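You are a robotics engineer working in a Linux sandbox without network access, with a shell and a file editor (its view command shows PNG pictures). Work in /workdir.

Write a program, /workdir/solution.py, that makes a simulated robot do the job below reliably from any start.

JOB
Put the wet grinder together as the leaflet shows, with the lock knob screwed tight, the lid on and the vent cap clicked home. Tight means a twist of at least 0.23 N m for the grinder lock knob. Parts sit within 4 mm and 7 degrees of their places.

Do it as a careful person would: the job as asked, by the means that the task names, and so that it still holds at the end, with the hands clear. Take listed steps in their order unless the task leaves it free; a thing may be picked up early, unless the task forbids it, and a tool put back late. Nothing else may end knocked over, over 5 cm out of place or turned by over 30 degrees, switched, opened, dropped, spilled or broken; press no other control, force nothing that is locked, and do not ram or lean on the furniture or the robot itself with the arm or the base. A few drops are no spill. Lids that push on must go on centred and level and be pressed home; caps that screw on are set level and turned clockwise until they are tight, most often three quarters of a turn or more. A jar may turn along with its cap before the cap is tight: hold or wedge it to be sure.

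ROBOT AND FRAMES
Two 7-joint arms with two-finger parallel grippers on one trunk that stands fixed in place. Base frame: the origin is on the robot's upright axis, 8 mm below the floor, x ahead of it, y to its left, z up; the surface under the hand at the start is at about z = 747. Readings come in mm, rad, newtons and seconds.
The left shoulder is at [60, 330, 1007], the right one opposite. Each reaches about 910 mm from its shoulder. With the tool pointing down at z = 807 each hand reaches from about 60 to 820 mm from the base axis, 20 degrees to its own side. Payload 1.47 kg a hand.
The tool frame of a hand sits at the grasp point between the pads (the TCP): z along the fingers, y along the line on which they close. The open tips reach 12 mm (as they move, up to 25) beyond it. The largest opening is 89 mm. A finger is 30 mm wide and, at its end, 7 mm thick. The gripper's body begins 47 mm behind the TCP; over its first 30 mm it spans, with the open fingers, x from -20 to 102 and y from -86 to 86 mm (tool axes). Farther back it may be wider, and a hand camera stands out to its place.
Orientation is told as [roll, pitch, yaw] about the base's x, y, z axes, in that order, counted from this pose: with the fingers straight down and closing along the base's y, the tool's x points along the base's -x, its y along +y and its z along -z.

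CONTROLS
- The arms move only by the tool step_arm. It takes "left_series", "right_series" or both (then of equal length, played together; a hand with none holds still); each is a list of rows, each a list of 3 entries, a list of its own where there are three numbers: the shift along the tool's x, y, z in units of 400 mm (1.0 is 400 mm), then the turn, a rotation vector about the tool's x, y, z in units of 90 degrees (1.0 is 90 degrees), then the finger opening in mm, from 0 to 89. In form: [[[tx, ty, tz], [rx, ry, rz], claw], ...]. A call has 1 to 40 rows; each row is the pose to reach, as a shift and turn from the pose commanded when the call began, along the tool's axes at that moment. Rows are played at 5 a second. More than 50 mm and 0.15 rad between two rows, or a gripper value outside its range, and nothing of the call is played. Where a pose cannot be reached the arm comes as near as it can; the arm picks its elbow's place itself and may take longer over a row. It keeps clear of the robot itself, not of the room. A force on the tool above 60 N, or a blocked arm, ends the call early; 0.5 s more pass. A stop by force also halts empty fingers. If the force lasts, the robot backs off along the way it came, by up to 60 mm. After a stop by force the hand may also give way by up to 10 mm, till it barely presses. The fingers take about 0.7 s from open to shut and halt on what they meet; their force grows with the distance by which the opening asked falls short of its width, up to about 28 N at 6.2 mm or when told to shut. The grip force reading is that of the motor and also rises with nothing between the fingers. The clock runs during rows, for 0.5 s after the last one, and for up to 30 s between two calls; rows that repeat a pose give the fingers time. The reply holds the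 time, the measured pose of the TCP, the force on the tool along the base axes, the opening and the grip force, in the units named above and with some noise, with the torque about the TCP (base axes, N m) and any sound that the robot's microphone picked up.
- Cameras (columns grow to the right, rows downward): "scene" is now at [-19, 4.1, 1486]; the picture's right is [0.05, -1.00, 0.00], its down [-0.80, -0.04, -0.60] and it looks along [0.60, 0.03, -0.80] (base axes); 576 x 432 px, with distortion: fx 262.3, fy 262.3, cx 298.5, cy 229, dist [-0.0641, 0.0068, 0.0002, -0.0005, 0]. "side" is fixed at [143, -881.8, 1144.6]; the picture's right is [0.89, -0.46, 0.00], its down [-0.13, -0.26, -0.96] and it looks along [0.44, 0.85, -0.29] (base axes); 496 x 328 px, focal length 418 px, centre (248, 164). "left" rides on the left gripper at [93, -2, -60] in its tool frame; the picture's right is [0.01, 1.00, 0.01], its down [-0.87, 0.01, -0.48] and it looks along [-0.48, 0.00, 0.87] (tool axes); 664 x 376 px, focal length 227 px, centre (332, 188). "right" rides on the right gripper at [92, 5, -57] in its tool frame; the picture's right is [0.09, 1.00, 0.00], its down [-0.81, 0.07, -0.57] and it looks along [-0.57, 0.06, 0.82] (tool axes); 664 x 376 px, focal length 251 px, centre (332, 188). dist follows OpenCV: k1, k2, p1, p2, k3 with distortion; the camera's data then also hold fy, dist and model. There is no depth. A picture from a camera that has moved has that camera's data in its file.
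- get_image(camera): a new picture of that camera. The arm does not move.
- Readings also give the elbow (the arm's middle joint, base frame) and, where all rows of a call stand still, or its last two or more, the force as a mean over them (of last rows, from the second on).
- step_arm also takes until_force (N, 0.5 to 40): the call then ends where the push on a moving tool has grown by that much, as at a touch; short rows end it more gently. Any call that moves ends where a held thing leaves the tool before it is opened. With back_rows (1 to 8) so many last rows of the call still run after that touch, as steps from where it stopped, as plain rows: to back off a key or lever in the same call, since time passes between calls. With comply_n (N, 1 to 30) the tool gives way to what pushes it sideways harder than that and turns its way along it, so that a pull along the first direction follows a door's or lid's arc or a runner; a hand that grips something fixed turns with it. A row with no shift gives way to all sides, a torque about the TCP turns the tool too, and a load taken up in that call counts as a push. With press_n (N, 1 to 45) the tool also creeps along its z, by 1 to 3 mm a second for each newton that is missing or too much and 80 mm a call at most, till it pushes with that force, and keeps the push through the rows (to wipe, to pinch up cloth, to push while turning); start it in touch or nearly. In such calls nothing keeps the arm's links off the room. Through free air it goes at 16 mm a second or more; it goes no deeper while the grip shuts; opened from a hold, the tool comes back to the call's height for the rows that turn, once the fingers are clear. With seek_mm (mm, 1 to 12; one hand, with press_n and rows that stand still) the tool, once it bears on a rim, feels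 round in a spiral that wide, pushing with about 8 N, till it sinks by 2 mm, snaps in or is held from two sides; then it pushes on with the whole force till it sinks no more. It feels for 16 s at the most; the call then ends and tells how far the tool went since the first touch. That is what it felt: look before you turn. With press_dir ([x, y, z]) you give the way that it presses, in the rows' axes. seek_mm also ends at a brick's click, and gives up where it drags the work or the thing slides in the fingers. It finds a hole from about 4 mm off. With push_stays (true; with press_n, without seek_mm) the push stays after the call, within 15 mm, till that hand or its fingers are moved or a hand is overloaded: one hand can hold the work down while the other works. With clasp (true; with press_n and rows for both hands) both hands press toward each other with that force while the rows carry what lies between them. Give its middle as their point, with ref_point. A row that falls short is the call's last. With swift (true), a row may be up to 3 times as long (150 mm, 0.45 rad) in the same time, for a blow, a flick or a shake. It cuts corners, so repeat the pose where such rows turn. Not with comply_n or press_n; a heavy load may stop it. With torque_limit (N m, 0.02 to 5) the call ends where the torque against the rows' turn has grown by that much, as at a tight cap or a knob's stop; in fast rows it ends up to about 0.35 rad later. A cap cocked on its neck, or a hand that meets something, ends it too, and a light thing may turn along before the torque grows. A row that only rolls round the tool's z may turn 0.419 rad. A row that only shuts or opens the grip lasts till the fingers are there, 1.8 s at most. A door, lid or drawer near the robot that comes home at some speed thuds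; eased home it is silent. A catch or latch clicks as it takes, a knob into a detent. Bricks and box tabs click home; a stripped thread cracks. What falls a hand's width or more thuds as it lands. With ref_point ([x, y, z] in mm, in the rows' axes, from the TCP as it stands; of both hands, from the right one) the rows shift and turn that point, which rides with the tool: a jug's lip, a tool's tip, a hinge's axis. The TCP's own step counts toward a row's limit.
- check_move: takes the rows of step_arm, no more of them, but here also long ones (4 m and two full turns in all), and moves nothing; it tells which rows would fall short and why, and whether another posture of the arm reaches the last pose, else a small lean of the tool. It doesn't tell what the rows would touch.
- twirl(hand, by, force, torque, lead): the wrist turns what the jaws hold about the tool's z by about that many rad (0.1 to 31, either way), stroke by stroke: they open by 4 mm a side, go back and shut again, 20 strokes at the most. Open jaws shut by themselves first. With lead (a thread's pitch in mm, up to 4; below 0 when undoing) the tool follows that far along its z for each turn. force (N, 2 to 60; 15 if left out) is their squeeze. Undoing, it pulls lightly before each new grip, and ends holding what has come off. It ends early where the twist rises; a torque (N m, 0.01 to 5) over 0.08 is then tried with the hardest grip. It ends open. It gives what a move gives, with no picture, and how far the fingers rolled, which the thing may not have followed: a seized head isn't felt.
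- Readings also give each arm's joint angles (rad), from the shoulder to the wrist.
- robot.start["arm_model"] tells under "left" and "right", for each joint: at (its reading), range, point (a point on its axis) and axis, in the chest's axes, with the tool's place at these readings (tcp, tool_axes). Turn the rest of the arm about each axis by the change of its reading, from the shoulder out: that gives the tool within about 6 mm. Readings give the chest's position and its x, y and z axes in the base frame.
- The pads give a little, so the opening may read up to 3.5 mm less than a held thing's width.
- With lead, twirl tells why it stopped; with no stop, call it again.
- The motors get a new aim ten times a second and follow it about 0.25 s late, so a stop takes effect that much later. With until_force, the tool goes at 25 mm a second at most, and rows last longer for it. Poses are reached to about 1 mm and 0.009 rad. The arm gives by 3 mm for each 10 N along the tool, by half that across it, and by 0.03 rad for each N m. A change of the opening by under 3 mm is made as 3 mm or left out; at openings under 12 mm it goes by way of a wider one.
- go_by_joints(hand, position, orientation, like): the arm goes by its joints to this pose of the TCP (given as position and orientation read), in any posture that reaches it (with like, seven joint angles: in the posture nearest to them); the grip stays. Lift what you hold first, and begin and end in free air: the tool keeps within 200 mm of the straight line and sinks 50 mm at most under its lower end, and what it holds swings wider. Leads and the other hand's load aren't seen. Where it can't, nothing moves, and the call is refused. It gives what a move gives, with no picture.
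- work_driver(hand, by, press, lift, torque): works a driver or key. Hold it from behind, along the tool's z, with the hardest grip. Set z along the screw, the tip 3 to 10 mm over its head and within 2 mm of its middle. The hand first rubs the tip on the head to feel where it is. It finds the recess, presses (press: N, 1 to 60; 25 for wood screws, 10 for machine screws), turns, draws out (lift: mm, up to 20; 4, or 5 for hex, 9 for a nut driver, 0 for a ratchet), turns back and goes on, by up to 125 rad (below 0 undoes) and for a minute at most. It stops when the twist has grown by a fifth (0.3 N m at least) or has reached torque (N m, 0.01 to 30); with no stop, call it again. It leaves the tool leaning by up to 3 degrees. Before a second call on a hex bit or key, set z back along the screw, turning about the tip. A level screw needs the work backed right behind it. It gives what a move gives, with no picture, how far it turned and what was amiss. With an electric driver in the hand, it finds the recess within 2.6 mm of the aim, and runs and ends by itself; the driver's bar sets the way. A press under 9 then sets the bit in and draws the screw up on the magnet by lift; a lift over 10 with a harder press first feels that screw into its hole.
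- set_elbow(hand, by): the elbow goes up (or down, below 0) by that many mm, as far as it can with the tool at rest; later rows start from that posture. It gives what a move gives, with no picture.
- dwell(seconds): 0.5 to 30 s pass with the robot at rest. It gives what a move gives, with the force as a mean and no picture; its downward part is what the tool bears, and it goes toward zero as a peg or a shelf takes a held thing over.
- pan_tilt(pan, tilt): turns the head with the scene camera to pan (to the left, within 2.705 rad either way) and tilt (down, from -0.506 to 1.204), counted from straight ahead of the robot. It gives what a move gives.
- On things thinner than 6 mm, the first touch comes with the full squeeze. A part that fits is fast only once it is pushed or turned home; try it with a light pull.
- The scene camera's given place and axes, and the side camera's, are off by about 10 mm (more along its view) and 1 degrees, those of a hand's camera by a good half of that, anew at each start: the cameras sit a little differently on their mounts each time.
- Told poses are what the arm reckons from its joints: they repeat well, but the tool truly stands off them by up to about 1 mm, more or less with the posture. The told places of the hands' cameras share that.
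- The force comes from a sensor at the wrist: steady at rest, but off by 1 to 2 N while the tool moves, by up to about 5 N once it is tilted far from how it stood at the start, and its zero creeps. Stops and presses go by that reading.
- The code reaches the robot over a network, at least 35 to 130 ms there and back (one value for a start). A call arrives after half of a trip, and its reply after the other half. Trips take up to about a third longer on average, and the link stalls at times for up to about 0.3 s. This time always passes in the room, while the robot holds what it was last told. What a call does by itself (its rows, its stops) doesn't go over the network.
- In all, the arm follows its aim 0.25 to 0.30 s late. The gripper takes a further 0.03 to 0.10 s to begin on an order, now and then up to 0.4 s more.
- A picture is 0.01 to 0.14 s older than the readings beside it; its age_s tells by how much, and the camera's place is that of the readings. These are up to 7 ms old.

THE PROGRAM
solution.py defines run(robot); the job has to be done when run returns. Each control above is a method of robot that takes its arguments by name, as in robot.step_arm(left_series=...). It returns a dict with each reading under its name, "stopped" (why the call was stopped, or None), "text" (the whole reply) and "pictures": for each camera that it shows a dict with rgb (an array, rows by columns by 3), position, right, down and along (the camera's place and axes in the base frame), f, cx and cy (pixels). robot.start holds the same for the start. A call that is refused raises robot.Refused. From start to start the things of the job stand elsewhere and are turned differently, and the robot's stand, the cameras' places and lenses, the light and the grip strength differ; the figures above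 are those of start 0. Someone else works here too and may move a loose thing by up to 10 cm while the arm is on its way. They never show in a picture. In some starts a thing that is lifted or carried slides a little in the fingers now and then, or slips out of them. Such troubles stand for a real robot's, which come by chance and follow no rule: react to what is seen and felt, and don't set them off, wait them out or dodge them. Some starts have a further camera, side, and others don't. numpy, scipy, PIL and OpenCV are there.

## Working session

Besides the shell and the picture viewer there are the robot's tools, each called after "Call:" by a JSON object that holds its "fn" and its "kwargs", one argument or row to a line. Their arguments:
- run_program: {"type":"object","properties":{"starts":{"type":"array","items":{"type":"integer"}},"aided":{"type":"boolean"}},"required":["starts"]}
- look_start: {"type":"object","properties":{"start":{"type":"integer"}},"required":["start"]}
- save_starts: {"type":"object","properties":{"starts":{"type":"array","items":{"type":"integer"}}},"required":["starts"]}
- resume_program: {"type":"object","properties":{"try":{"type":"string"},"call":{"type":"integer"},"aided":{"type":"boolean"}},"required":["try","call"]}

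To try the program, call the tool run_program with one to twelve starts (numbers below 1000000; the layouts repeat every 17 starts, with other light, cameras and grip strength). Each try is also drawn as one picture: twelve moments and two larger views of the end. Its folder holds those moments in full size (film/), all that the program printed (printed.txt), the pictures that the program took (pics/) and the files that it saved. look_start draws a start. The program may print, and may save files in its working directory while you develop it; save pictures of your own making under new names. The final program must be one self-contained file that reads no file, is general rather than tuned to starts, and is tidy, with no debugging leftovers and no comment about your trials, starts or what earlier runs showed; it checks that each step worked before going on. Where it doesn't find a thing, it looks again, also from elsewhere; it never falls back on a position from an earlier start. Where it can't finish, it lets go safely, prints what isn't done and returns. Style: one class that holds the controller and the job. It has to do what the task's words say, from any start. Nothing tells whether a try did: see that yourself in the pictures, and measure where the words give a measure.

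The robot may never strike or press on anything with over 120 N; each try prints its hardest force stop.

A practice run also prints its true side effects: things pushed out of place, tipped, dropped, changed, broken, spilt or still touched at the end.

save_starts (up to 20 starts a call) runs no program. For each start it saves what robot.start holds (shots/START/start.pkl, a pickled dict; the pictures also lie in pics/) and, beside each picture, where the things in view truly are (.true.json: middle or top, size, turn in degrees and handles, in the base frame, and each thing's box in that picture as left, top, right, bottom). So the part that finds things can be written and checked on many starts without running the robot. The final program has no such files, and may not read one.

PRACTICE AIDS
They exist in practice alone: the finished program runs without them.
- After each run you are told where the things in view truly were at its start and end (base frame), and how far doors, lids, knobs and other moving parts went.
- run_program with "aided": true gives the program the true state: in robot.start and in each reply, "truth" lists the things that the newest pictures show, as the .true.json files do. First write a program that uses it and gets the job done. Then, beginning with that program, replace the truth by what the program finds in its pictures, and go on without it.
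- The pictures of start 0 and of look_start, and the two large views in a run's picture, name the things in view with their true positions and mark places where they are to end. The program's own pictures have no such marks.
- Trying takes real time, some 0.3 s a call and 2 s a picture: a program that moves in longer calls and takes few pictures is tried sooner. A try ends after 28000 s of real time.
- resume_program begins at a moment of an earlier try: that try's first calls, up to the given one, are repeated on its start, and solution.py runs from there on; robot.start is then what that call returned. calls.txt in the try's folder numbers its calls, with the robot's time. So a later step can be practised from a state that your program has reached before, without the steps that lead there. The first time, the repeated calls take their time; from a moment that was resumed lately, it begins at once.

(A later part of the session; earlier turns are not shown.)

Call:
{"fn": "run_program", "kwargs": {
  "starts": [100,32,49,66,83,24,41,103,104,105,106,107],
  "aided": true
}}

```text
start 100: the program ran to its end; ended at 1518 s after 900 calls; force stops 0; side effects: none; picture: runs/035_start100/film.png
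truly, at the start (base frame, mm): blue shaft seal middle [521.0, 341.0, 750.0], turned 158.0 degrees; black drive coupling middle [510.0, 200.0, 752.0], turned 130.0 degrees; steel grinder drum middle [772.0, 289.0, 790.0], turned 80.0 degrees; red thrust bush middle [453.0, 146.0, 750.0], turned -162.0 degrees; white stone holder middle [447.0, 62.0, 771.0], turned 152.0 degrees; roller stone middle [561.0, 112.0, 775.0], turned -7.0 degrees; blue batter wiper middle [539.0, -83.0, 776.0], turned 180.0 degrees; roller stone middle [549.0, 22.0, 775.0], turned 173.0 degrees; blue batter wiper middle [537.0, -142.0, 776.0], turned 159.0 degrees; yellow keeper disc middle [410.0, -323.0, 749.0], turned -6.0 degrees; pressure spring middle [686.0, -248.0, 754.0], turned 11.0 degrees; brass spring collar middle [639.0, -220.0, 749.0], turned 89.0 degrees; clear grinder lid middle [653.0, -410.0, 766.0], turned -108.0 degrees; grinder lock knob middle [491.0, -287.0, 756.0], turned -161.0 degrees; white vent cap middle [486.0, -195.0, 751.0], turned -79.0 degrees; green work board middle [623.0, -32.0, 745.0], turned -97.0 degrees
truly, at the end (base frame, mm): blue shaft seal middle [709.0, -5.0, 802.0], turned -67.0 degrees; black drive coupling middle [709.0, -4.0, 816.0], turned -52.0 degrees; steel grinder drum middle [709.0, -5.0, 871.0], turned 162.0 degrees; red thrust bush middle [708.0, -5.0, 849.0], turned -45.0 degrees; white stone holder middle [709.0, -4.0, 882.0], turned 78.0 degrees; roller stone middle [700.0, -50.0, 875.0], turned -8.0 degrees; blue batter wiper middle [661.0, 6.0, 878.0], turned 168.0 degrees; roller stone middle [716.0, 41.0, 875.0], turned 172.0 degrees; blue batter wiper middle [757.0, -15.0, 878.0], turned -12.0 degrees; yellow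 keeper disc middle [709.0, -5.0, 915.0], turned 90.0 degrees; pressure spring middle [708.0, -5.0, 930.0], turned -59.0 degrees; brass spring collar middle [708.0, -5.0, 946.0], turned 0.0 degrees; clear grinder lid middle [708.0, -6.0, 931.0], turned -60.0 degrees; grinder lock knob middle [709.0, -5.0, 963.0], turned 121.0 degrees; white vent cap middle [690.0, -150.0, 883.0], turned -102.0 degrees
Trying again: the wiper is not where it was.
Trying again: there is no hold on the wiper.
Trying again: the knob slipped out of the fingers.
Trying again: the lid slipped out of the fingers.
The grinder is put together.

start 32: the program ran to its end; ended at 1290 s after 756 calls; force stops 0; side effects: none; picture: runs/035_start32/film.png
truly, at the start (base frame, mm): blue shaft seal middle [521.0, 341.0, 750.0], turned 158.0 degrees; black drive coupling middle [511.0, 200.0, 752.0], turned 130.0 degrees; steel grinder drum middle [772.0, 288.0, 790.0], turned 80.0 degrees; red thrust bush middle [453.0, 145.0, 750.0], turned -162.0 degrees; white stone holder middle [447.0, 62.0, 771.0], turned 152.0 degrees; roller stone middle [561.0, 112.0, 775.0], turned -7.0 degrees; blue batter wiper middle [539.0, -83.0, 776.0], turned 180.0 degrees; roller stone middle [549.0, 22.0, 775.0], turned 173.0 degrees; blue batter wiper middle [538.0, -143.0, 776.0], turned 159.0 degrees; yellow keeper disc middle [409.0, -323.0, 749.0], turned -6.0 degrees; pressure spring middle [686.0, -248.0, 754.0], turned 11.0 degrees; brass spring collar middle [639.0, -221.0, 749.0], turned 89.0 degrees; clear grinder lid middle [653.0, -410.0, 766.0], turned -108.0 degrees; grinder lock knob middle [491.0, -287.0, 756.0], turned -162.0 degrees; white vent cap middle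 [486.0, -195.0, 751.0], turned -79.0 degrees; wet grinder base middle [702.0, -52.0, 854.0], turned -97.0 degrees
truly, at the end (base frame, mm): blue shaft seal middle [709.0, -5.0, 802.0], turned -156.0 degrees; black drive coupling middle [708.0, -5.0, 816.0], turned -68.0 degrees; steel grinder drum middle [709.0, -5.0, 871.0], turned 14.0 degrees; red thrust bush middle [708.0, -6.0, 849.0], turned -49.0 degrees; white stone holder middle [708.0, -5.0, 882.0], turned 78.0 degrees; roller stone middle [698.0, -51.0, 875.0], turned -12.0 degrees; blue batter wiper middle [661.0, 6.0, 878.0], turned 168.0 degrees; roller stone middle [717.0, 40.0, 875.0], turned 170.0 degrees; blue batter wiper middle [756.0, -15.0, 878.0], turned -12.0 degrees; yellow keeper disc middle [709.0, -5.0, 915.0], turned -120.0 degrees; pressure spring middle [709.0, -6.0, 930.0], turned -59.0 degrees; brass spring collar middle [709.0, -6.0, 946.0], turned 2.0 degrees; clear grinder lid middle [708.0, -7.0, 931.0], turned -108.0 degrees; grinder lock knob middle [708.0, -5.0, 963.0], turned -56.0 degrees; white vent cap middle [690.0, -151.0, 883.0], turned -43.0 degrees
Trying again: the wiper is not where it was.
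Trying again: there is no hold on the wiper.
The grinder is put together.

start 49: the program ran to its end; ended at 1929 s after 1016 calls; force stops 0; side effects: none; picture: runs/035_start49/film.png
truly, at the start (base frame, mm): blue shaft seal middle [521.0, 341.0, 750.0], turned 158.0 degrees; black drive coupling middle [511.0, 200.0, 752.0], turned 130.0 degrees; steel grinder drum middle [772.0, 288.0, 790.0], turned 80.0 degrees; red thrust bush middle [453.0, 145.0, 750.0], turned -162.0 degrees; white stone holder middle [447.0, 62.0, 771.0], turned 152.0 degrees; roller stone middle [561.0, 112.0, 775.0], turned -7.0 degrees; blue batter wiper middle [539.0, -83.0, 776.0], turned 180.0 degrees; roller stone middle [549.0, 22.0, 775.0], turned 173.0 degrees; blue batter wiper middle [537.0, -143.0, 776.0], turned 159.0 degrees; yellow keeper disc middle [409.0, -323.0, 749.0], turned -6.0 degrees; pressure spring middle [686.0, -248.0, 754.0], turned 11.0 degrees; brass spring collar middle [639.0, -221.0, 749.0], turned 89.0 degrees; clear grinder lid middle [653.0, -410.0, 766.0], turned -108.0 degrees; grinder lock knob middle [491.0, -287.0, 756.0], turned -162.0 degrees; white vent cap middle [486.0, -195.0, 751.0], turned -79.0 degrees; green work board middle [623.0, -33.0, 745.0], turned -97.0 degrees
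truly, at the end (base frame, mm): blue shaft seal middle [709.0, -5.0, 802.0], turned -67.0 degrees; black drive coupling middle [708.0, -4.0, 816.0], turned -98.0 degrees; steel grinder drum middle [708.0, -4.0, 871.0], turned 173.0 degrees; red thrust bush middle [708.0, -5.0, 849.0], turned -49.0 degrees; white stone holder middle [709.0, -5.0, 882.0], turned 85.0 degrees; roller stone middle [711.0, 42.0, 875.0], turned 177.0 degrees; blue batter wiper middle [660.0, -1.0, 878.0], turned 175.0 degrees; roller stone middle [705.0, -50.0, 875.0], turned -6.0 degrees; blue batter wiper middle [757.0, -9.0, 878.0], turned -5.0 degrees; yellow keeper disc middle [709.0, -4.0, 915.0], turned -118.0 degrees; pressure spring middle [708.0, -4.0, 930.0], turned -45.0 degrees; brass spring collar middle [708.0, -4.0, 946.0], turned 58.0 degrees; clear grinder lid middle [707.0, -5.0, 931.0], turned -112.0 degrees; grinder lock knob middle [709.0, -5.0, 963.0], turned -23.0 degrees; white vent cap middle [690.0, -151.0, 883.0], turned -109.0 degrees
Trying again: the coupling slipped out of the fingers.
Trying again: the wiper is not where it was.
Trying again: there is no hold on the wiper.
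Trying again: the fingers missed the wiper.
Trying again: the wiper slipped out of the fingers.
Trying again: the fingers missed the wiper.
Trying again: the fingers missed the wiper.
Trying again: the fingers missed the wiper.
Trying again: there is no hold on the wiper.
Trying again: the fingers met something at the wiper.
Trying again: the fingers missed the wiper.
Trying again: the fingers met something at the wiper.
Trying again: the collar slipped out of the fingers.
The grinder is put together.

start 66: the program ran to its end; ended at 1762 s after 1036 calls; force stops 0; side effects: none; picture: runs/035_start66/film.png
truly, at the start (base frame, mm): blue shaft seal middle [521.0, 341.0, 750.0], turned 158.0 degrees; black drive coupling middle [511.0, 200.0, 752.0], turned 130.0 degrees; steel grinder drum middle [772.0, 288.0, 790.0], turned 80.0 degrees; red thrust bush middle [453.0, 145.0, 750.0], turned -162.0 degrees; white stone holder middle [447.0, 62.0, 771.0], turned 152.0 degrees; roller stone middle [561.0, 112.0, 775.0], turned -7.0 degrees; blue batter wiper middle [539.0, -83.0, 776.0], turned 180.0 degrees; roller stone middle [549.0, 22.0, 775.0], turned 173.0 degrees; blue batter wiper middle [537.0, -143.0, 776.0], turned 159.0 degrees; yellow keeper disc middle [409.0, -323.0, 749.0], turned -6.0 degrees; pressure spring middle [686.0, -248.0, 754.0], turned 11.0 degrees; brass spring collar middle [639.0, -221.0, 749.0], turned 89.0 degrees; clear grinder lid middle [653.0, -410.0, 766.0], turned -108.0 degrees; grinder lock knob middle [491.0, -287.0, 756.0], turned -162.0 degrees; white vent cap middle [486.0, -195.0, 751.0], turned -79.0 degrees; green work board middle [623.0, -33.0, 745.0], turned -97.0 degrees
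truly, at the end (base frame, mm): blue shaft seal middle [709.0, -5.0, 802.0], turned -159.0 degrees; black drive coupling middle [708.0, -6.0, 816.0], turned -53.0 degrees; steel grinder drum middle [709.0, -6.0, 871.0], turned 58.0 degrees; red thrust bush middle [709.0, -5.0, 849.0], turned -56.0 degrees; white stone holder middle [709.0, -5.0, 882.0], turned 80.0 degrees; roller stone middle [701.0, -51.0, 875.0], turned -7.0 degrees; blue batter wiper middle [757.0, -14.0, 878.0], turned -10.0 degrees; roller stone middle [716.0, 40.0, 875.0], turned 173.0 degrees; blue batter wiper middle [660.0, 3.0, 878.0], turned 170.0 degrees; yellow keeper disc middle [709.0, -5.0, 914.0], turned -120.0 degrees; pressure spring middle [710.0, -6.0, 930.0], turned -59.0 degrees; brass spring collar middle [708.0, -6.0, 946.0], turned 19.0 degrees; clear grinder lid middle [709.0, -5.0, 931.0], turned -42.0 degrees; grinder lock knob middle [709.0, -5.0, 963.0], turned 27.0 degrees; white vent cap middle [690.0, -151.0, 883.0], turned -110.0 degrees
Trying again: the drum slipped out of the fingers.
Trying again: the wiper is not where it was.
Trying again: the fingers missed the wiper.
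Trying again: the wiper slipped out of the fingers.
Trying again: the knob is not where it was.
The grinder is put together.

start 83: the program ran to its end; ended at 1220 s after 737 calls; force stops 0; side effects: none; picture: runs/035_start83/film.png
truly, at the start (base frame, mm): blue shaft seal middle [521.0, 341.0, 750.0], turned 158.0 degrees; black drive coupling middle [511.0, 200.0, 752.0], turned 130.0 degrees; steel grinder drum middle [772.0, 288.0, 790.0], turned 80.0 degrees; red thrust bush middle [453.0, 145.0, 750.0], turned -162.0 degrees; white stone holder middle [447.0, 62.0, 771.0], turned 152.0 degrees; roller stone middle [561.0, 112.0, 775.0], turned -7.0 degrees; blue batter wiper middle [539.0, -83.0, 776.0], turned 180.0 degrees; roller stone middle [549.0, 22.0, 775.0], turned 173.0 degrees; blue batter wiper middle [537.0, -143.0, 776.0], turned 159.0 degrees; yellow keeper disc middle [409.0, -323.0, 749.0], turned -6.0 degrees; pressure spring middle [686.0, -248.0, 754.0], turned 11.0 degrees; brass spring collar middle [639.0, -221.0, 749.0], turned 89.0 degrees; clear grinder lid middle [653.0, -410.0, 766.0], turned -108.0 degrees; grinder lock knob middle [491.0, -287.0, 756.0], turned -162.0 degrees; white vent cap middle [486.0, -195.0, 751.0], turned -79.0 degrees; green work board middle [623.0, -33.0, 745.0], turned -97.0 degrees
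truly, at the end (base frame, mm): blue shaft seal middle [708.0, -5.0, 802.0], turned -159.0 degrees; black drive coupling middle [707.0, -5.0, 816.0], turned -53.0 degrees; steel grinder drum middle [708.0, -6.0, 871.0], turned 159.0 degrees; red thrust bush middle [708.0, -6.0, 849.0], turned -49.0 degrees; white stone holder middle [708.0, -5.0, 882.0], turned 84.0 degrees; roller stone middle [705.0, -51.0, 874.0], turned -4.0 degrees; blue batter wiper middle [660.0, 0.0, 878.0], turned 174.0 degrees; roller stone middle [713.0, 41.0, 875.0], turned 173.0 degrees; blue batter wiper middle [757.0, -10.0, 878.0], turned -6.0 degrees; yellow keeper disc middle [708.0, -4.0, 915.0], turned -113.0 degrees; pressure spring middle [707.0, -5.0, 930.0], turned 21.0 degrees; brass spring collar middle [708.0, -6.0, 946.0], turned 8.0 degrees; clear grinder lid middle [709.0, -6.0, 931.0], turned -96.0 degrees; grinder lock knob middle [708.0, -5.0, 963.0], turned -22.0 degrees; white vent cap middle [690.0, -151.0, 883.0], turned -45.0 degrees
Trying again: the lid slipped out of the fingers.
The grinder is put together.

start 24: the program ran to its end; ended at 1311 s after 751 calls; force stops 0; side effects: none; picture: runs/035_start24/film.png
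truly, at the start (base frame, mm): blue shaft seal middle [526.0, 200.0, 761.0], turned 13.0 degrees; black drive coupling middle [479.0, 283.0, 759.0], turned -66.0 degrees; steel grinder drum middle [727.0, 158.0, 804.0], turned 74.0 degrees; red thrust bush middle [389.0, 224.0, 761.0], turned 124.0 degrees; white stone holder middle [511.0, 73.0, 784.0], turned 84.0 degrees; roller stone middle [463.0, 6.0, 788.0], turned -11.0 degrees; blue batter wiper middle [432.0, -182.0, 789.0], turned 169.0 degrees; roller stone middle [441.0, -103.0, 788.0], turned 169.0 degrees; blue batter wiper middle [423.0, -216.0, 789.0], turned 160.0 degrees; yellow keeper disc middle [316.0, -243.0, 761.0], turned 107.0 degrees; pressure spring middle [303.0, -342.0, 766.0], turned 54.0 degrees; brass spring collar middle [302.0, -507.0, 761.0], turned 108.0 degrees; clear grinder lid middle [565.0, -457.0, 778.0], turned -171.0 degrees; grinder lock knob middle [312.0, -409.0, 768.0], turned 93.0 degrees; white vent cap middle [427.0, -335.0, 763.0], turned -60.0 degrees; wet grinder base middle [597.0, -175.0, 870.0], turned -101.0 degrees
truly, at the end (base frame, mm): blue shaft seal middle [608.0, -126.0, 815.0], turned 51.0 degrees; black drive coupling middle [608.0, -127.0, 830.0], turned 80.0 degrees; steel grinder drum middle [608.0, -125.0, 887.0], turned 96.0 degrees; red thrust bush middle [608.0, -126.0, 864.0], turned 174.0 degrees; white stone holder middle [608.0, -126.0, 899.0], turned 79.0 degrees; roller stone middle [599.0, -173.0, 891.0], turned -10.0 degrees; blue batter wiper middle [657.0, -136.0, 895.0], turned -11.0 degrees; roller stone middle [618.0, -79.0, 891.0], turned 167.0 degrees; blue batter wiper middle [557.0, -116.0, 895.0], turned 169.0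 degrees; yellow keeper disc middle [608.0, -126.0, 933.0], turned -155.0 degrees; pressure spring middle [609.0, -126.0, 949.0], turned -156.0 degrees; brass spring collar middle [608.0, -126.0, 966.0], turned -83.0 degrees; clear grinder lid middle [609.0, -125.0, 951.0], turned -72.0 degrees; grinder lock knob middle [608.0, -126.0, 984.0], turned -94.0 degrees; white vent cap middle [578.0, -276.0, 900.0], turned -134.0 degrees; green checked napkin middle [458.0, -753.0, 761.0], its own corners [[561.0, -799.0, 744.0], [560.0, -697.0, 744.0], [371.0, -726.0, 744.0], [453.0, -870.0, 747.0]], 29% lying open
Trying again: the wiper is not where it was.
The grinder is put together.

start 41: the program ran to its end; ended at 1179 s after 699 calls; force stops 0; side effects: none; picture: runs/035_start41/film.png
truly, at the start (base frame, mm): blue shaft seal middle [526.0, 200.0, 761.0], turned 13.0 degrees; black drive coupling middle [479.0, 282.0, 759.0], turned -65.0 degrees; steel grinder drum middle [727.0, 158.0, 804.0], turned 74.0 degrees; red thrust bush middle [389.0, 224.0, 761.0], turned 124.0 degrees; white stone holder middle [511.0, 73.0, 784.0], turned 84.0 degrees; roller stone middle [463.0, 6.0, 788.0], turned -11.0 degrees; blue batter wiper middle [432.0, -182.0, 789.0], turned 169.0 degrees; roller stone middle [441.0, -103.0, 788.0], turned 169.0 degrees; blue batter wiper middle [423.0, -216.0, 789.0], turned 160.0 degrees; yellow keeper disc middle [316.0, -243.0, 761.0], turned 107.0 degrees; pressure spring middle [303.0, -342.0, 766.0], turned 54.0 degrees; brass spring collar middle [302.0, -507.0, 761.0], turned 108.0 degrees; clear grinder lid middle [565.0, -457.0, 778.0], turned -171.0 degrees; grinder lock knob middle [312.0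, -409.0, 768.0], turned 93.0 degrees; white vent cap middle [427.0, -335.0, 763.0], turned -60.0 degrees; wet grinder base middle [597.0, -175.0, 870.0], turned -101.0 degrees
truly, at the end (base frame, mm): blue shaft seal middle [607.0, -126.0, 815.0], turned 45.0 degrees; black drive coupling middle [608.0, -127.0, 830.0], turned 93.0 degrees; steel grinder drum middle [608.0, -127.0, 887.0], turned 93.0 degrees; red thrust bush middle [607.0, -127.0, 865.0], turned 171.0 degrees; white stone holder middle [608.0, -127.0, 899.0], turned 80.0 degrees; roller stone middle [599.0, -174.0, 891.0], turned -12.0 degrees; blue batter wiper middle [658.0, -135.0, 895.0], turned -10.0 degrees; roller stone middle [616.0, -79.0, 891.0], turned 173.0 degrees; blue batter wiper middle [557.0, -118.0, 895.0], turned 170.0 degrees; yellow keeper disc middle [608.0, -127.0, 933.0], turned 7.0 degrees; pressure spring middle [608.0, -127.0, 949.0], turned -64.0 degrees; brass spring collar middle [608.0, -127.0, 966.0], turned -80.0 degrees; clear grinder lid middle [607.0, -127.0, 951.0], turned -83.0 degrees; grinder lock knob middle [607.0, -127.0, 984.0], turned -78.0 degrees; white vent cap middle [577.0, -277.0, 900.0], turned -129.0 degrees; green checked napkin middle [458.0, -753.0, 761.0], its own corners [[561.0, -799.0, 744.0], [560.0, -697.0, 744.0], [371.0, -726.0, 744.0], [453.0, -870.0, 747.0]], 29% lying open
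Trying again: the wiper sits askew in the fingers.
Trying again: the keeper is not where it was.
The grinder is put together.

start 103: the program ran to its end; ended at 1403 s after 931 calls; force stops 0; side effects: none; picture: runs/035_start103/film.png
truly, at the start (base frame, mm): blue shaft seal middle [458.0, 40.0, 754.0], turned 105.0 degrees; black drive coupling middle [633.0, 196.0, 760.0], turned 118.0 degrees; steel grinder drum middle [807.0, 283.0, 799.0], turned 121.0 degrees; red thrust bush middle [542.0, 338.0, 757.0], turned 169.0 degrees; white stone holder middle [513.0, 245.0, 779.0], turned -131.0 degrees; roller stone middle [592.0, 102.0, 783.0], turned -4.0 degrees; blue batter wiper middle [592.0, -118.0, 784.0], turned 165.0 degrees; roller stone middle [586.0, -3.0, 783.0], turned 177.0 degrees; blue batter wiper middle [582.0, -159.0, 784.0], turned 176.0 degrees; yellow keeper disc middle [600.0, -222.0, 756.0], turned -156.0 degrees; pressure spring middle [582.0, -434.0, 762.0], turned -139.0 degrees; brass spring collar middle [476.0, -337.0, 756.0], turned 133.0 degrees; clear grinder lid middle [733.0, -356.0, 774.0], turned -99.0 degrees; grinder lock knob middle [514.0, -466.0, 752.0], turned -3.0 degrees; white vent cap middle [574.0, -320.0, 759.0], turned -143.0 degrees
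truly, at the end (base frame, mm): blue shaft seal middle [751.0, -19.0, 811.0], turned -122.0 degrees; black drive coupling middle [752.0, -20.0, 825.0], turned 132.0 degrees; steel grinder drum middle [752.0, -19.0, 882.0], turned 40.0 degrees; red thrust bush middle [752.0, -19.0, 859.0], turned -148.0 degrees; white stone holder middle [752.0, -19.0, 894.0], turned 86.0 degrees; roller stone middle [750.0, -67.0, 886.0], turned -1.0 degrees; blue batter wiper middle [802.0, -23.0, 889.0], turned -4.0 degrees; roller stone middle [756.0, 28.0, 886.0], turned 173.0 degrees; blue batter wiper middle [701.0, -16.0, 889.0], turned 176.0 degrees; yellow keeper disc middle [752.0, -19.0, 927.0], turned 137.0 degrees; pressure spring middle [752.0, -19.0, 944.0], turned -144.0 degrees; brass spring collar middle [752.0, -20.0, 960.0], turned 47.0 degrees; clear grinder lid middle [752.0, -19.0, 945.0], turned -31.0 degrees; grinder lock knob middle [751.0, -19.0, 978.0], turned 156.0 degrees; white vent cap middle [743.0, -171.0, 894.0], turned 171.0 degrees
Trying again: the collar slipped out of the fingers.
Trying again: the vent is not where it was.
The grinder is put together.

start 104: the program ran to its end; ended at 1126 s after 677 calls; force stops 0; side effects: none; picture: runs/035_start104/film.png
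truly, at the start (base frame, mm): blue shaft seal middle [444.0, 394.0, 752.0], turned 59.0 degrees; black drive coupling middle [335.0, 175.0, 754.0], turned 63.0 degrees; steel grinder drum middle [623.0, 357.0, 792.0], turned -165.0 degrees; red thrust bush middle [300.0, 280.0, 740.0], turned -51.0 degrees; white stone holder middle [443.0, 319.0, 773.0], turned 145.0 degrees; roller stone middle [449.0, 158.0, 777.0], turned 4.0 degrees; blue batter wiper middle [467.0, -22.0, 778.0], turned -176.0 degrees; roller stone middle [455.0, 68.0, 777.0], turned -176.0 degrees; blue batter wiper middle [454.0, -49.0, 777.0], turned -178.0 degrees; yellow keeper disc middle [453.0, -290.0, 751.0], turned 123.0 degrees; pressure spring middle [634.0, -192.0, 756.0], turned -134.0 degrees; brass spring collar middle [359.0, -212.0, 751.0], turned 150.0 degrees; clear grinder lid middle [634.0, -366.0, 765.0], turned -123.0 degrees; grinder lock knob middle [344.0, -276.0, 748.0], turned 171.0 degrees; white vent cap middle [453.0, -122.0, 753.0], turned -96.0 degrees; wet grinder base middle [617.0, 25.0, 855.0], turned -86.0 degrees
truly, at the end (base frame, mm): black drive coupling middle [614.0, 71.0, 817.0], turned -133.0 degrees; steel grinder drum middle [615.0, 72.0, 871.0], turned -11.0 degrees; red thrust bush middle [614.0, 72.0, 849.0], turned -141.0 degrees; white stone holder middle [614.0, 71.0, 882.0], turned -88.0 degrees; roller stone middle [618.0, 26.0, 875.0], turned 5.0 degrees; blue batter wiper middle [663.0, 73.0, 878.0], turned 2.0 degrees; roller stone middle [613.0, 117.0, 875.0], turned -177.0 degrees; blue batter wiper middle [566.0, 69.0, 878.0], turned -178.0 degrees; yellow keeper disc middle [614.0, 72.0, 914.0], turned 17.0 degrees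; pressure spring middle [615.0, 72.0, 930.0], turned -163.0 degrees; brass spring collar middle [614.0, 71.0, 945.0], turned 59.0 degrees; clear grinder lid middle [616.0, 71.0, 931.0], turned -28.0 degrees; grinder lock knob middle [614.0, 71.0, 962.0], turned 115.0 degrees; white vent cap middle [623.0, -73.0, 883.0], turned -135.0 degrees
The grinder is put together.

start 105: the program ran to its end; ended at 1105 s after 676 calls; force stops 0; side effects: none; picture: runs/035_start105/film.png
truly, at the start (base frame, mm): blue shaft seal middle [425.0, 162.0, 749.0], turned 14.0 degrees; black drive coupling middle [364.0, 333.0, 746.0], turned 163.0 degrees; steel grinder drum middle [709.0, 354.0, 790.0], turned -149.0 degrees; red thrust bush middle [357.0, 173.0, 743.0], turned -179.0 degrees; white stone holder middle [380.0, 108.0, 771.0], turned -56.0 degrees; roller stone middle [497.0, 147.0, 774.0], turned -2.0 degrees; blue batter wiper middle [499.0, -23.0, 775.0], turned 174.0 degrees; roller stone middle [495.0, 56.0, 774.0], turned 178.0 degrees; blue batter wiper middle [497.0, -84.0, 776.0], turned 178.0 degrees; yellow keeper disc middle [490.0, -169.0, 748.0], turned 115.0 degrees; pressure spring middle [409.0, -201.0, 754.0], turned -87.0 degrees; brass spring collar middle [525.0, -356.0, 748.0], turned -98.0 degrees; clear grinder lid middle [676.0, -257.0, 765.0], turned -175.0 degrees; grinder lock knob middle [499.0, -311.0, 755.0], turned -152.0 degrees; white vent cap middle [411.0, -104.0, 751.0], turned 89.0 degrees; green work board middle [574.0, 9.0, 744.0], turned -92.0 degrees
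truly, at the end (base frame, mm): blue shaft seal middle [656.0, 45.0, 801.0], turned -14.0 degrees; black drive coupling middle [657.0, 45.0, 815.0], turned -122.0 degrees; steel grinder drum middle [657.0, 45.0, 870.0], turned -120.0 degrees; red thrust bush middle [656.0, 46.0, 848.0], turned -96.0 degrees; white stone holder middle [657.0, 45.0, 882.0], turned -93.0 degrees; roller stone middle [656.0, -2.0, 874.0], turned 1.0 degrees; blue batter wiper middle [706.0, 42.0, 878.0], turned -3.0 degrees; roller stone middle [659.0, 91.0, 874.0], turned 178.0 degrees; blue batter wiper middle [608.0, 47.0, 878.0], turned 177.0 degrees; yellow keeper disc middle [657.0, 45.0, 914.0], turned 37.0 degrees; pressure spring middle [658.0, 45.0, 930.0], turned 178.0 degrees; brass spring collar middle [657.0, 45.0, 946.0], turned 4.0 degrees; clear grinder lid middle [658.0, 46.0, 931.0], turned -115.0 degrees; grinder lock knob middle [656.0, 45.0, 963.0], turned -98.0 degrees; white vent cap middle [652.0, -103.0, 882.0], turned 40.0 degrees
The grinder is put together.

start 106: the program ran to its end; ended at 1094 s after 663 calls; force stops 0; side effects: none; picture: runs/035_start106/film.png
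truly, at the start (base frame, mm): blue shaft seal middle [401.0, 243.0, 748.0], turned 163.0 degrees; black drive coupling middle [373.0, 361.0, 740.0], turned -125.0 degrees; steel grinder drum middle [594.0, 335.0, 788.0], turned -173.0 degrees; red thrust bush middle [290.0, 321.0, 737.0], turned -176.0 degrees; white stone holder middle [321.0, 233.0, 770.0], turned -12.0 degrees; roller stone middle [450.0, 102.0, 773.0], turned 5.0 degrees; blue batter wiper middle [462.0, -62.0, 774.0], turned -165.0 degrees; roller stone middle [458.0, 12.0, 773.0], turned -175.0 degrees; blue batter wiper middle [473.0, -109.0, 774.0], turned -167.0 degrees; yellow keeper disc middle [510.0, -277.0, 748.0], turned 172.0 degrees; pressure spring middle [402.0, -348.0, 753.0], turned -123.0 degrees; brass spring collar middle [408.0, -414.0, 748.0], turned -87.0 degrees; clear grinder lid middle [681.0, -276.0, 764.0], turned -5.0 degrees; grinder lock knob middle [391.0, -180.0, 755.0], turned 3.0 degrees; white vent cap middle [551.0, -387.0, 750.0], turned -172.0 degrees; wet grinder base middle [621.0, -27.0, 852.0], turned -85.0 degrees
truly, at the end (base frame, mm): blue shaft seal middle [618.0, 20.0, 800.0], turned 158.0 degrees; black drive coupling middle [618.0, 19.0, 814.0], turned -130.0 degrees; steel grinder drum middle [618.0, 20.0, 868.0], turned -40.0 degrees; red thrust bush middle [618.0, 20.0, 846.0], turned 50.0 degrees; white stone holder middle [618.0, 19.0, 879.0], turned -87.0 degrees; roller stone middle [620.0, -27.0, 872.0], turned 5.0 degrees; blue batter wiper middle [666.0, 22.0, 875.0], turned 3.0 degrees; roller stone middle [615.0, 65.0, 872.0], turned -176.0 degrees; blue batter wiper middle [569.0, 17.0, 875.0], turned -177.0 degrees;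 yellow keeper disc middle [618.0, 19.0, 911.0], turned 69.0 degrees; pressure spring middle [618.0, 19.0, 927.0], turned 15.0 degrees; brass spring collar middle [618.0, 19.0, 942.0], turned 47.0 degrees; clear grinder lid middle [619.0, 20.0, 928.0], turned 61.0 degrees; grinder lock knob middle [618.0, 20.0, 960.0], turned -141.0 degrees; white vent cap middle [631.0, -126.0, 880.0], turned -151.0 degrees
The grinder is put together.

start 107: the program ran to its end; ended at 1242 s after 766 calls; force stops 0; side effects: none; picture: runs/035_start107/film.png
truly, at the start (base frame, mm): blue shaft seal middle [364.0, 140.0, 752.0], turned 55.0 degrees; black drive coupling middle [472.0, 307.0, 766.0], turned -7.0 degrees; steel grinder drum middle [679.0, 235.0, 804.0], turned -94.0 degrees; red thrust bush middle [481.0, 219.0, 764.0], turned 94.0 degrees; white stone holder middle [508.0, 152.0, 785.0], turned 14.0 degrees; roller stone middle [515.0, 77.0, 789.0], turned 10.0 degrees; blue batter wiper middle [554.0, -122.0, 790.0], turned -166.0 degrees; roller stone middle [533.0, -20.0, 789.0], turned -169.0 degrees; blue batter wiper middle [561.0, -149.0, 790.0], turned -170.0 degrees; yellow keeper disc middle [600.0, -243.0, 763.0], turned 62.0 degrees; pressure spring middle [522.0, -277.0, 768.0], turned 48.0 degrees; brass spring collar middle [523.0, -404.0, 763.0], turned 164.0 degrees; clear grinder lid middle [749.0, -342.0, 780.0], turned 66.0 degrees; grinder lock knob middle [578.0, -350.0, 770.0], turned -150.0 degrees; white vent cap middle [636.0, -455.0, 754.0], turned -39.0 degrees
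truly, at the end (base frame, mm): blue shaft seal middle [691.0, 8.0, 816.0], turned 42.0 degrees; black drive coupling middle [691.0, 8.0, 830.0], turned 25.0 degrees; steel grinder drum middle [691.0, 9.0, 885.0], turned -50.0 degrees; red thrust bush middle [692.0, 10.0, 863.0], turned 130.0 degrees; white stone holder middle [691.0, 8.0, 896.0], turned 100.0 degrees; roller stone middle [700.0, -37.0, 889.0], turned 13.0 degrees; blue batter wiper middle [643.0, 0.0, 892.0], turned -170.0 degrees; roller stone middle [683.0, 54.0, 889.0], turned -172.0 degrees; blue batter wiper middle [740.0, 16.0, 892.0], turned 10.0 degrees; yellow keeper disc middle [691.0, 8.0, 929.0], turned -20.0 degrees; pressure spring middle [692.0, 9.0, 945.0], turned -21.0 degrees; brass spring collar middle [691.0, 8.0, 960.0], turned 138.0 degrees; clear grinder lid middle [691.0, 10.0, 946.0], turned 127.0 degrees; grinder lock knob middle [691.0, 8.0, 978.0], turned -123.0 degrees; white vent cap middle [716.0, -137.0, 897.0], turned 30.0 degrees
Trying again: the collar is not where it was.
The grinder is put together.
```

```bash
cd /workdir; for d in runs/035*; do echo -n "$d: "; grep "holder lag" $d/log.txt | awk '{printf "lag %s sc %s nom %s true %s | ",$5,$7,$9,$NF}'; echo; done; grep -B3 -A7 "holder lag" runs/035_start100/log.txt | cut -c1-150 | head -16; cat sm.sh; ./sm.sh 035_start49 "== .* wiper" "base|seated" | cut -c1-170 | head -75
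```

```text
runs/035_start100: lag 6.0 sc 0.72 nom 82.9 true 77.0 | lag 5.0 sc 0.69 nom 82.9 true 78.0 | lag 4.5 sc 0.75 nom 82.9 true 79.0 | lag 4.0 sc 0.74 nom 82.9 true 79.0 | 
runs/035_start103: lag 5.5 sc 0.39 nom 86.5 true 82.0 | lag 4.0 sc 0.37 nom 86.5 true 83.0 | lag 2.5 sc 0.38 nom 86.5 true 84.0 | lag 1.5 sc 0.35 nom 86.5 true 85.0 | 
runs/035_start104: lag 4.5 sc 0.46 nom 93.7 true -91.0 | lag 4.0 sc 0.46 nom 93.7 true -90.0 | lag 3.0 sc 0.44 nom 93.7 true -89.0 | lag 2.0 sc 0.44 nom 93.7 true -88.0 | 
runs/035_start105: lag 2.0 sc 0.63 nom 88.2 true -94.0 | lag 1.0 sc 0.66 nom 88.2 true -93.0 | 
runs/035_start106: lag 4.5 sc 0.62 nom 95.1 true -89.0 | lag 4.0 sc 0.66 nom 95.1 true -89.0 | lag 3.0 sc 0.66 nom 95.1 true -88.0 | lag 2.5 sc 0.65 nom 95.1 true -87.0 | 
runs/035_start107: lag 0.5 sc 0.46 nom 99.6 true 100.0 | 
runs/035_start24: lag 3.0 sc 0.64 nom 78.5 true 76.0 | lag 1.5 sc 0.71 nom 78.5 true 77.0 | lag 0.5 sc 0.70 nom 78.5 true 78.0 | 
runs/035_start32: lag 5.0 sc 0.95 nom 82.8 true 78.0 | lag 4.0 sc 0.87 nom 82.8 true 79.0 | lag 3.5 sc 0.85 nom 82.8 true 79.0 | lag 2.5 sc 0.84 nom 82.8 true 80.0 | 
runs/035_start41: lag 3.0 sc 0.89 nom 78.5 true 75.0 | lag 2.5 sc 0.86 nom 78.5 true 76.0 | lag 2.0 sc 0.87 nom 78.5 true 77.0 | lag 1.0 sc 0.77 nom 78.5 true 77.0 | 
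runs/035_start49: lag -2.0 sc 0.60 nom 82.9 true 85.0 | 
runs/035_start66: lag 5.5 sc 0.82 nom 82.8 true 77.0 | lag 4.5 sc 0.80 nom 82.8 true 78.0 | lag 4.0 sc 0.61 nom 82.8 true 79.0 | lag 3.5 sc 0.59 nom 82.8 true 79.0 | 
runs/035_start83: lag -1.0 sc 0.49 nom 82.9 true 84.0 | 
776 1345.3 step_ r [706.3  -8.1 983.4] az 54 lean 28 roll 0 F [0.4, -1.0, -0.3] [-0.04, 0.03, 0.14] o 33.6 27.6   
## 776 knob twists [0.   0.   0.44 0.4  0.32 0.21 0.16 0.13] [ -0.5   0.6 225.5] err [-0.3  0.7  7.9] tilt 0 yaw 94.0
777 1346.7 step_ r [706.9  -8.6 983.6] az 65 lean 28 roll 0 F [3.2, 0.9, -0.9] [-0.06, 0.29, -0.17] o 33.6 28.3   
## 779 holder lag 6.0 score 0.72 nominal 82.9 [ -0.   -0.  136.9] err [ 0.1 -1.  -0.5] tilt 0 yaw 77.0
780 1349.2 step_ r [707.3  -8.8 983.6] az 71 lean 28 roll 0 F [1.5, -0.2, -1.0] [-0.08, -0.23, -0.31] o 33.6 27.4   
## 782 holder lag 5.0 score 0.69 nominal 82.9 [ -0.   -0.  136.9] err [ 0.1 -1.  -0.5] tilt 0 yaw 78.0
783 1351.8 step_ r [707.6  -8.9 983.4] az 76 lean 28 roll 0 F [2.2, -0.4, 0.2] [-0.09, 0.08, -0.27] o 33.6 27.9   
## 785 holder lag 4.5 score 0.75 nominal 82.9 [ -0.   -0.  136.9] err [ 0.1 -1.  -0.5] tilt 0 yaw 79.0
786 1354.3 step_ r [707.9  -8.9 983.4] az 81 lean 28 roll 0 F [4.3, 1.0, 0.3] [-0.04, 0.09, -0.27] o 33.6 28.4   
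## 788 holder lag 4.0 score 0.74 nominal 82.9 [ -0.   -0.  136.9] err [ 0.1 -1.  -0.5] tilt 0 yaw 79.0
789 1357.8 step_ r [708.   -8.9 983.3] az 81 lean 28 roll 0 F [0.2, 0.5, 0.0] [-0.08, 0.05, 0.02] o 42.8 0.1   
790 1359.2 step_ r [705.8  -8.7 984.6] az 53 lean 28 roll 0 F [0.2, 0.4, -0.2] [-0.04, 0.06, 0.01] o 42.8 0.1   
791 1361.4 step_ r [705.9  -8.3 983.4] az 53 lean 28 roll -0 F [-0.1, 0.1, -0.1] [-0.01, 0.01, 0.0] o 49.7 0.0   
792 1362.8 step_ r [ 705.8   -8.1 1003.5] az 53 lean 28 roll 0 F [0.1, 0.1, 0.1] [-0.03, 0.05, 0.0] o 49.7 0.0 {'until_force': 6}  
793 1364.0 step_ r [ 705.7   -8.2 1033.7] az 53 lean 28 roll -0 F [0.2, 0.4, 0.1] [-0.09, 0.06, -0.01] o 49.7 0.0   
794 1366.6 go_by r [ 605.2  -25.9 1096. ] az 12 lean 52 roll 0 F [0.2, 0.1, -0.3] [0.0, 0.04, -0.02] o 49.7 0.1   
#!/bin/bash
# summary of a run (exact dir or prefix with *)
for d in /workdir/runs/$1; do echo "--- $d"; grep -E "^(##|==|REFUSED)" $d/log.txt | sed -n "/${2:-^==}/,\$p" | grep -vE "${3:-lifted}" | sed -E 's/  +/ /g; s/\[ /[/g; s/ \]/]/g; s/^## //' | cut -c1-150; done
--- /workdir/runs/035_start49
== 319 wiper sim 573.9 real 1118 calls 851
324 p44 sight wiper 0.16 [-151.5 -90.1 31.5] t 3.7 err [2.3 35.3 16.1] tilt 79 yaw -8.4 173.0
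324 SETBACK the wiper is not where it was
334 p47 find w0.52 next[(0.52, 0.17)] wiper 0.38 [-139.8 -193.6 5.1] t 90.8 err [0.7 -1.8 -0.6] tilt 90 yaw 3.1 -177.0
334 p47 find w0.36 next[(0.36, 0.4)] wiper 0.4 [-147.6 -132.5 18.1] t 105.4 err [0.7 -7.6 2.6] tilt 79 yaw -9.9 173.0
334 SETBACK there is no hold on the wiper
343 p50 find w0.55 next[(0.55, 0.19)] wiper 0.44 [-139.8 -193.4 5.2] t 91.3 err [0.7 -1.6 -0.4] tilt 90 yaw 3.1 -177.0
343 p50 find w0.38 next[(0.38, 0.43)] wiper 0.43 [-149.4 -186. 26.3] t 40.1 err [-7.9 7. 20.8] tilt 90 yaw 92.6 -177.0
347 p51 sight wiper 0.1 [-157.3 -184.9 26.3] t 39.8 err [-15.7 9.1 20.8] tilt 90 yaw 98.3 -177.0
350 p52 sight wiper 0.2 [-149.3 -195.4 26.3] t 39.0 err [-9. -2.5 20.8] tilt 90 yaw 92.8 -177.0
353 SETBACK the fingers missed the wiper
365 p55 find w0.53 next[(0.53, 0.17)] wiper 0.44 [-140. -193.1 8.2] t 94.7 err [0.6 -1.3 2.6] tilt 90 yaw 3.6 -177.0
365 p55 find w0.35 next[(0.35, 0.43)] wiper 0.43 [-147.6 -125.9 15.1] t 80.6 err [1.6 -1.1 -0.5] tilt 79 yaw -7.1 173.0
365 STOPOVER wiper 58 [546.6 -106. 781.6] az -97 lean 39 roll -0 onward False
371 p56 sight wiper 0.43 [-148.6 -125.8 15.1] t 80.9 err [0.6 -0.8 -0.5] tilt 79 yaw -6.6 173.0
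374 p57 sight wiper 0.46 [-148.7 -125.9 15.] t 80.0 err [0.5 -0.9 -0.5] tilt 79 yaw -6.5 173.0
379 wiper lifted [-148. -125.4 68.3] err [-0.8 0.5 0.2] tilt 76 yaw 173.0
392 p58 sight wiper 0.33 [-240.3 185.9 5.7] t 89.2 err [3.5 -4.8 0.] tilt 90 yaw 30.1 -150.0
395 p59 sight wiper 0.38 [-239.8 185.2 5.6] t 89.1 err [4. -5.6 -0.1] tilt 90 yaw 29.3 -150.0
400 wiper lifted [-245.1 189.3 59.] err [0.2 -0.8 0.8] tilt 90 yaw -150.0
401 SETBACK the wiper slipped out of the fingers
414 p62 find w0.63 next[(0.63, 0.16)] wiper 0.44 [-239.9 190.6 6.8] t 88.6 err [0.6 -1.1 1.1] tilt 90 yaw 32.4 -148.0
418 p63 sight wiper 0.36 [-238.8 188.8 6.8] t 88.5 err [1.4 -3.1 1.1] tilt 90 yaw 32.5 -148.0
421 p64 sight wiper 0.36 [-238. 188. 6.7] t 88.5 err [2.1 -4. 1.1] tilt 90 yaw 31.7 -148.0
426 wiper lifted [-240.3 190.6 60.4] err [1.1 -1.1 2.3] tilt 90 yaw -148.0
430 p65 held wiper 0.2 [-50.3 28.3 249.6] t 0.2 moved [-0.1 -2.3 0.5] err [-0.2 0. 2.4] tilt 2 yaw -2.7 -180.0
430 p65 sight holder 0.33 [0.4 -0.6 136.9] t 0.0 err [0.6 -0.5 0.5] tilt 0 yaw 86.0 86.0
432 wiper hover [-47.8 -3.7 219.3] err [-0.1 -0.4 1.8] tilt 1 yaw 179.0
435 wiper lowered True 36.0/36 l az -94 lean 55 roll -0 [-48.2 -4. 168.6] err [-0.6 0.4 2.5] tilt 1 yaw 179.0
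== 443 wiper sim 859.6 real 1866 calls 1156
443 STOPOVER wiper 63 [538.3 -182.5 775.1] az 3 lean 39 roll -5 onward False
448 p67 sight wiper 0.44 [-140.4 -192.5 8.2] t 94.6 err [-0.3 -0.4 2.6] tilt 90 yaw 2.9 -177.0
451 p68 sight wiper 0.43 [-140.1 -192.3 8.2] t 94.5 err [0.1 -0.2 2.6] tilt 90 yaw 2.6 -177.0
454 SETBACK the fingers missed the wiper
467 p71 find w0.61 next[(0.61, 0.17)] wiper 0.42 [-140.2 -187.7 8.9] t 98.5 err [0.5 -0.6 3.3] tilt 90 yaw 3.8 -177.0
467 STOPOVER wiper 63 [537.5 -178.3 775.1] az 4 lean 30 roll -9 onward False
473 p72 sight wiper 0.35 [-140.4 -186.6 8.9] t 98.4 err [0.4 0.5 3.3] tilt 90 yaw 2.7 -177.0
476 p73 sight wiper 0.32 [-140.6 -186.6 8.9] t 98.3 err [0.2 0.6 3.3] tilt 90 yaw 2.3 -177.0
479 SETBACK the fingers missed the wiper
491 p76 find w0.59 next[(0.59, 0.18)] wiper 0.41 [-139.9 -182.6 8.1] t 95.4 err [0.4 -1.6 2.5] tilt 90 yaw 2.3 -178.0
491 STOPOVER wiper 63 [538.6 -171.9 774.5] az 2 lean 29 roll -5 onward False
497 p77 sight wiper 0.37 [-140.6 -181.4 8.1] t 95.3 err [-0.1 -0.2 2.5] tilt 90 yaw 0.9 -178.0
500 p78 sight wiper 0.35 [-140.4 -181.4 8.1] t 95.3 err [0.1 -0.3 2.4] tilt 90 yaw 0.7 -178.0
503 SETBACK the fingers missed the wiper
515 p81 find w0.62 next[(0.62, 0.17)] wiper 0.41 [-139.7 -177.1 9.9] t 101.2 err [0.4 -1.1 4.3] tilt 90 yaw 1.1 -179.0
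515 SETBACK there is no hold on the wiper
524 p84 find w0.60 next[(0.6, 0.17)] wiper 0.42 [-139.9 -177.3 9.2] t 99.9 err [0.2 -1.2 3.6] tilt 90 yaw 1.3 -179.0
524 STOPOVER wiper 58 [546.6 -170.7 775.7] az 91 lean 40 roll 0 onward False
528 p85 sight wiper 0.42 [-141.1 -177.6 9.2] t 99.6 err [-1.1 -1.4 3.6] tilt 90 yaw 1.4 -179.0
531 p86 sight wiper 0.45 [-140.8 -177.6 9.2] t 99.6 err [-0.8 -1.4 3.6] tilt 90 yaw 1.2 -179.0
532 SETBACK the fingers met something at the wiper
543 p89 find w0.61 next[(0.61, 0.17)] wiper 0.42 [-139.9 -177.3 9.1] t 99.4 err [0.1 -1.2 3.5] tilt 90 yaw 1.2 -179.0
543 STOPOVER wiper 58 [546. -172.2 775.1] az 91 lean 54 roll 2 onward False
547 p90 sight wiper 0.43 [-140.7 -178.4 9.1] t 99.7 err [-0.8 -2.2 3.5] tilt 90 yaw 1.5 -179.0
550 p91 sight wiper 0.4 [-140.8 -178.7 9.1] t 99.7 err [-0.9 -2.5 3.5] tilt 90 yaw 1.7 -179.0
553 SETBACK the fingers missed the wiper
565 p94 find w0.62 next[(0.62, 0.19)] wiper 0.41 [-143.6 -177.4 5.6] t 91.4 err [1.4 -0.8 -0.1] tilt 90 yaw 0.7 -179.0
565 STOPOVER wiper 63 [535.9 -164.5 772.1] az 1 lean 28 roll -1 onward False
571 p95 sight wiper 0.41 [-145.2 -176.6 5.5] t 91.4 err [-0. 0.2 -0.1] tilt 90 yaw 0.8 -179.0
574 p96 sight wiper 0.4 [-145.3 -176.9 5.5] t 91.4 err [-0.2 -0.1 -0.1] tilt 90 yaw 0.4 -179.0
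575 SETBACK the fingers met something at the wiper
587 p99 find w0.63 next[(0.63, 0.17)] wiper 0.42 [-144.3 -177.2 9.2] t 98.8 err [0.8 -0.6 3.6] tilt 90 yaw 1.2 -179.0
593 wiper dragged [14. -38. 0.] [-144.3 -177.2 9.2] err [-13.2 33.4 4.6] tilt 90 yaw -179.0
605 p102 find w0.70 next[(0.7, 0.17)] wiper 0.44 [-126. -211.6 4.6] t 91.0 err [1.7 -1.4 -1.1] tilt 90 yaw 0.7 -179.0
605 STOPOVER wiper 55 [557.6 -234.1 767.2] az -89 lean -1 roll -1 onward False
610 p103 sight wiper 0.35 [-126.1 -213.1 4.6] t 90.5 err [1.4 -2.8 -1.1] tilt 90 yaw 0.6 -179.0
613 p104 sight wiper 0.35 [-126.2 -213.2 4.6] t 90.5 err [1.3 -2.9 -1.1] tilt 90 yaw 0.7 -179.0
619 wiper lifted [-126. -212.1 62.8] err [0.6 -1.8 4.7] tilt 90 yaw -179.0
631 p105 sight wiper 0.41 [-249.8 189.9 5.6] t 89.6 err [-4.2 -0.3 -0.] tilt 90 yaw -96.6 84.0
634 p106 sight wiper 0.39 [-251. 190.2 5.5] t 89.7 err [-5.3 0.1 -0.1] tilt 90 yaw -97.2 84.0
639 wiper lifted [-245. 190.4 59.7] err [-0.3 -0.4 0.6] tilt 90 yaw 83.0
643 p107 held wiper 0.34 [50.7 -30.4 249.3] t 0.2 moved [0.1 2. 0.5] err [0.8 -0.3 1.] tilt 0 yaw 175.8 -4.0
643 p107 sight holder 0.37 [0.2 -0.1 136.9] t 0.0 err [0.7 -0.3 0.5] tilt 0 yaw 86.0 86.0
645 wiper hover [48.3 2.2 219.] err [1.2 -0.1 0.4] tilt 0 yaw -4.0
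```

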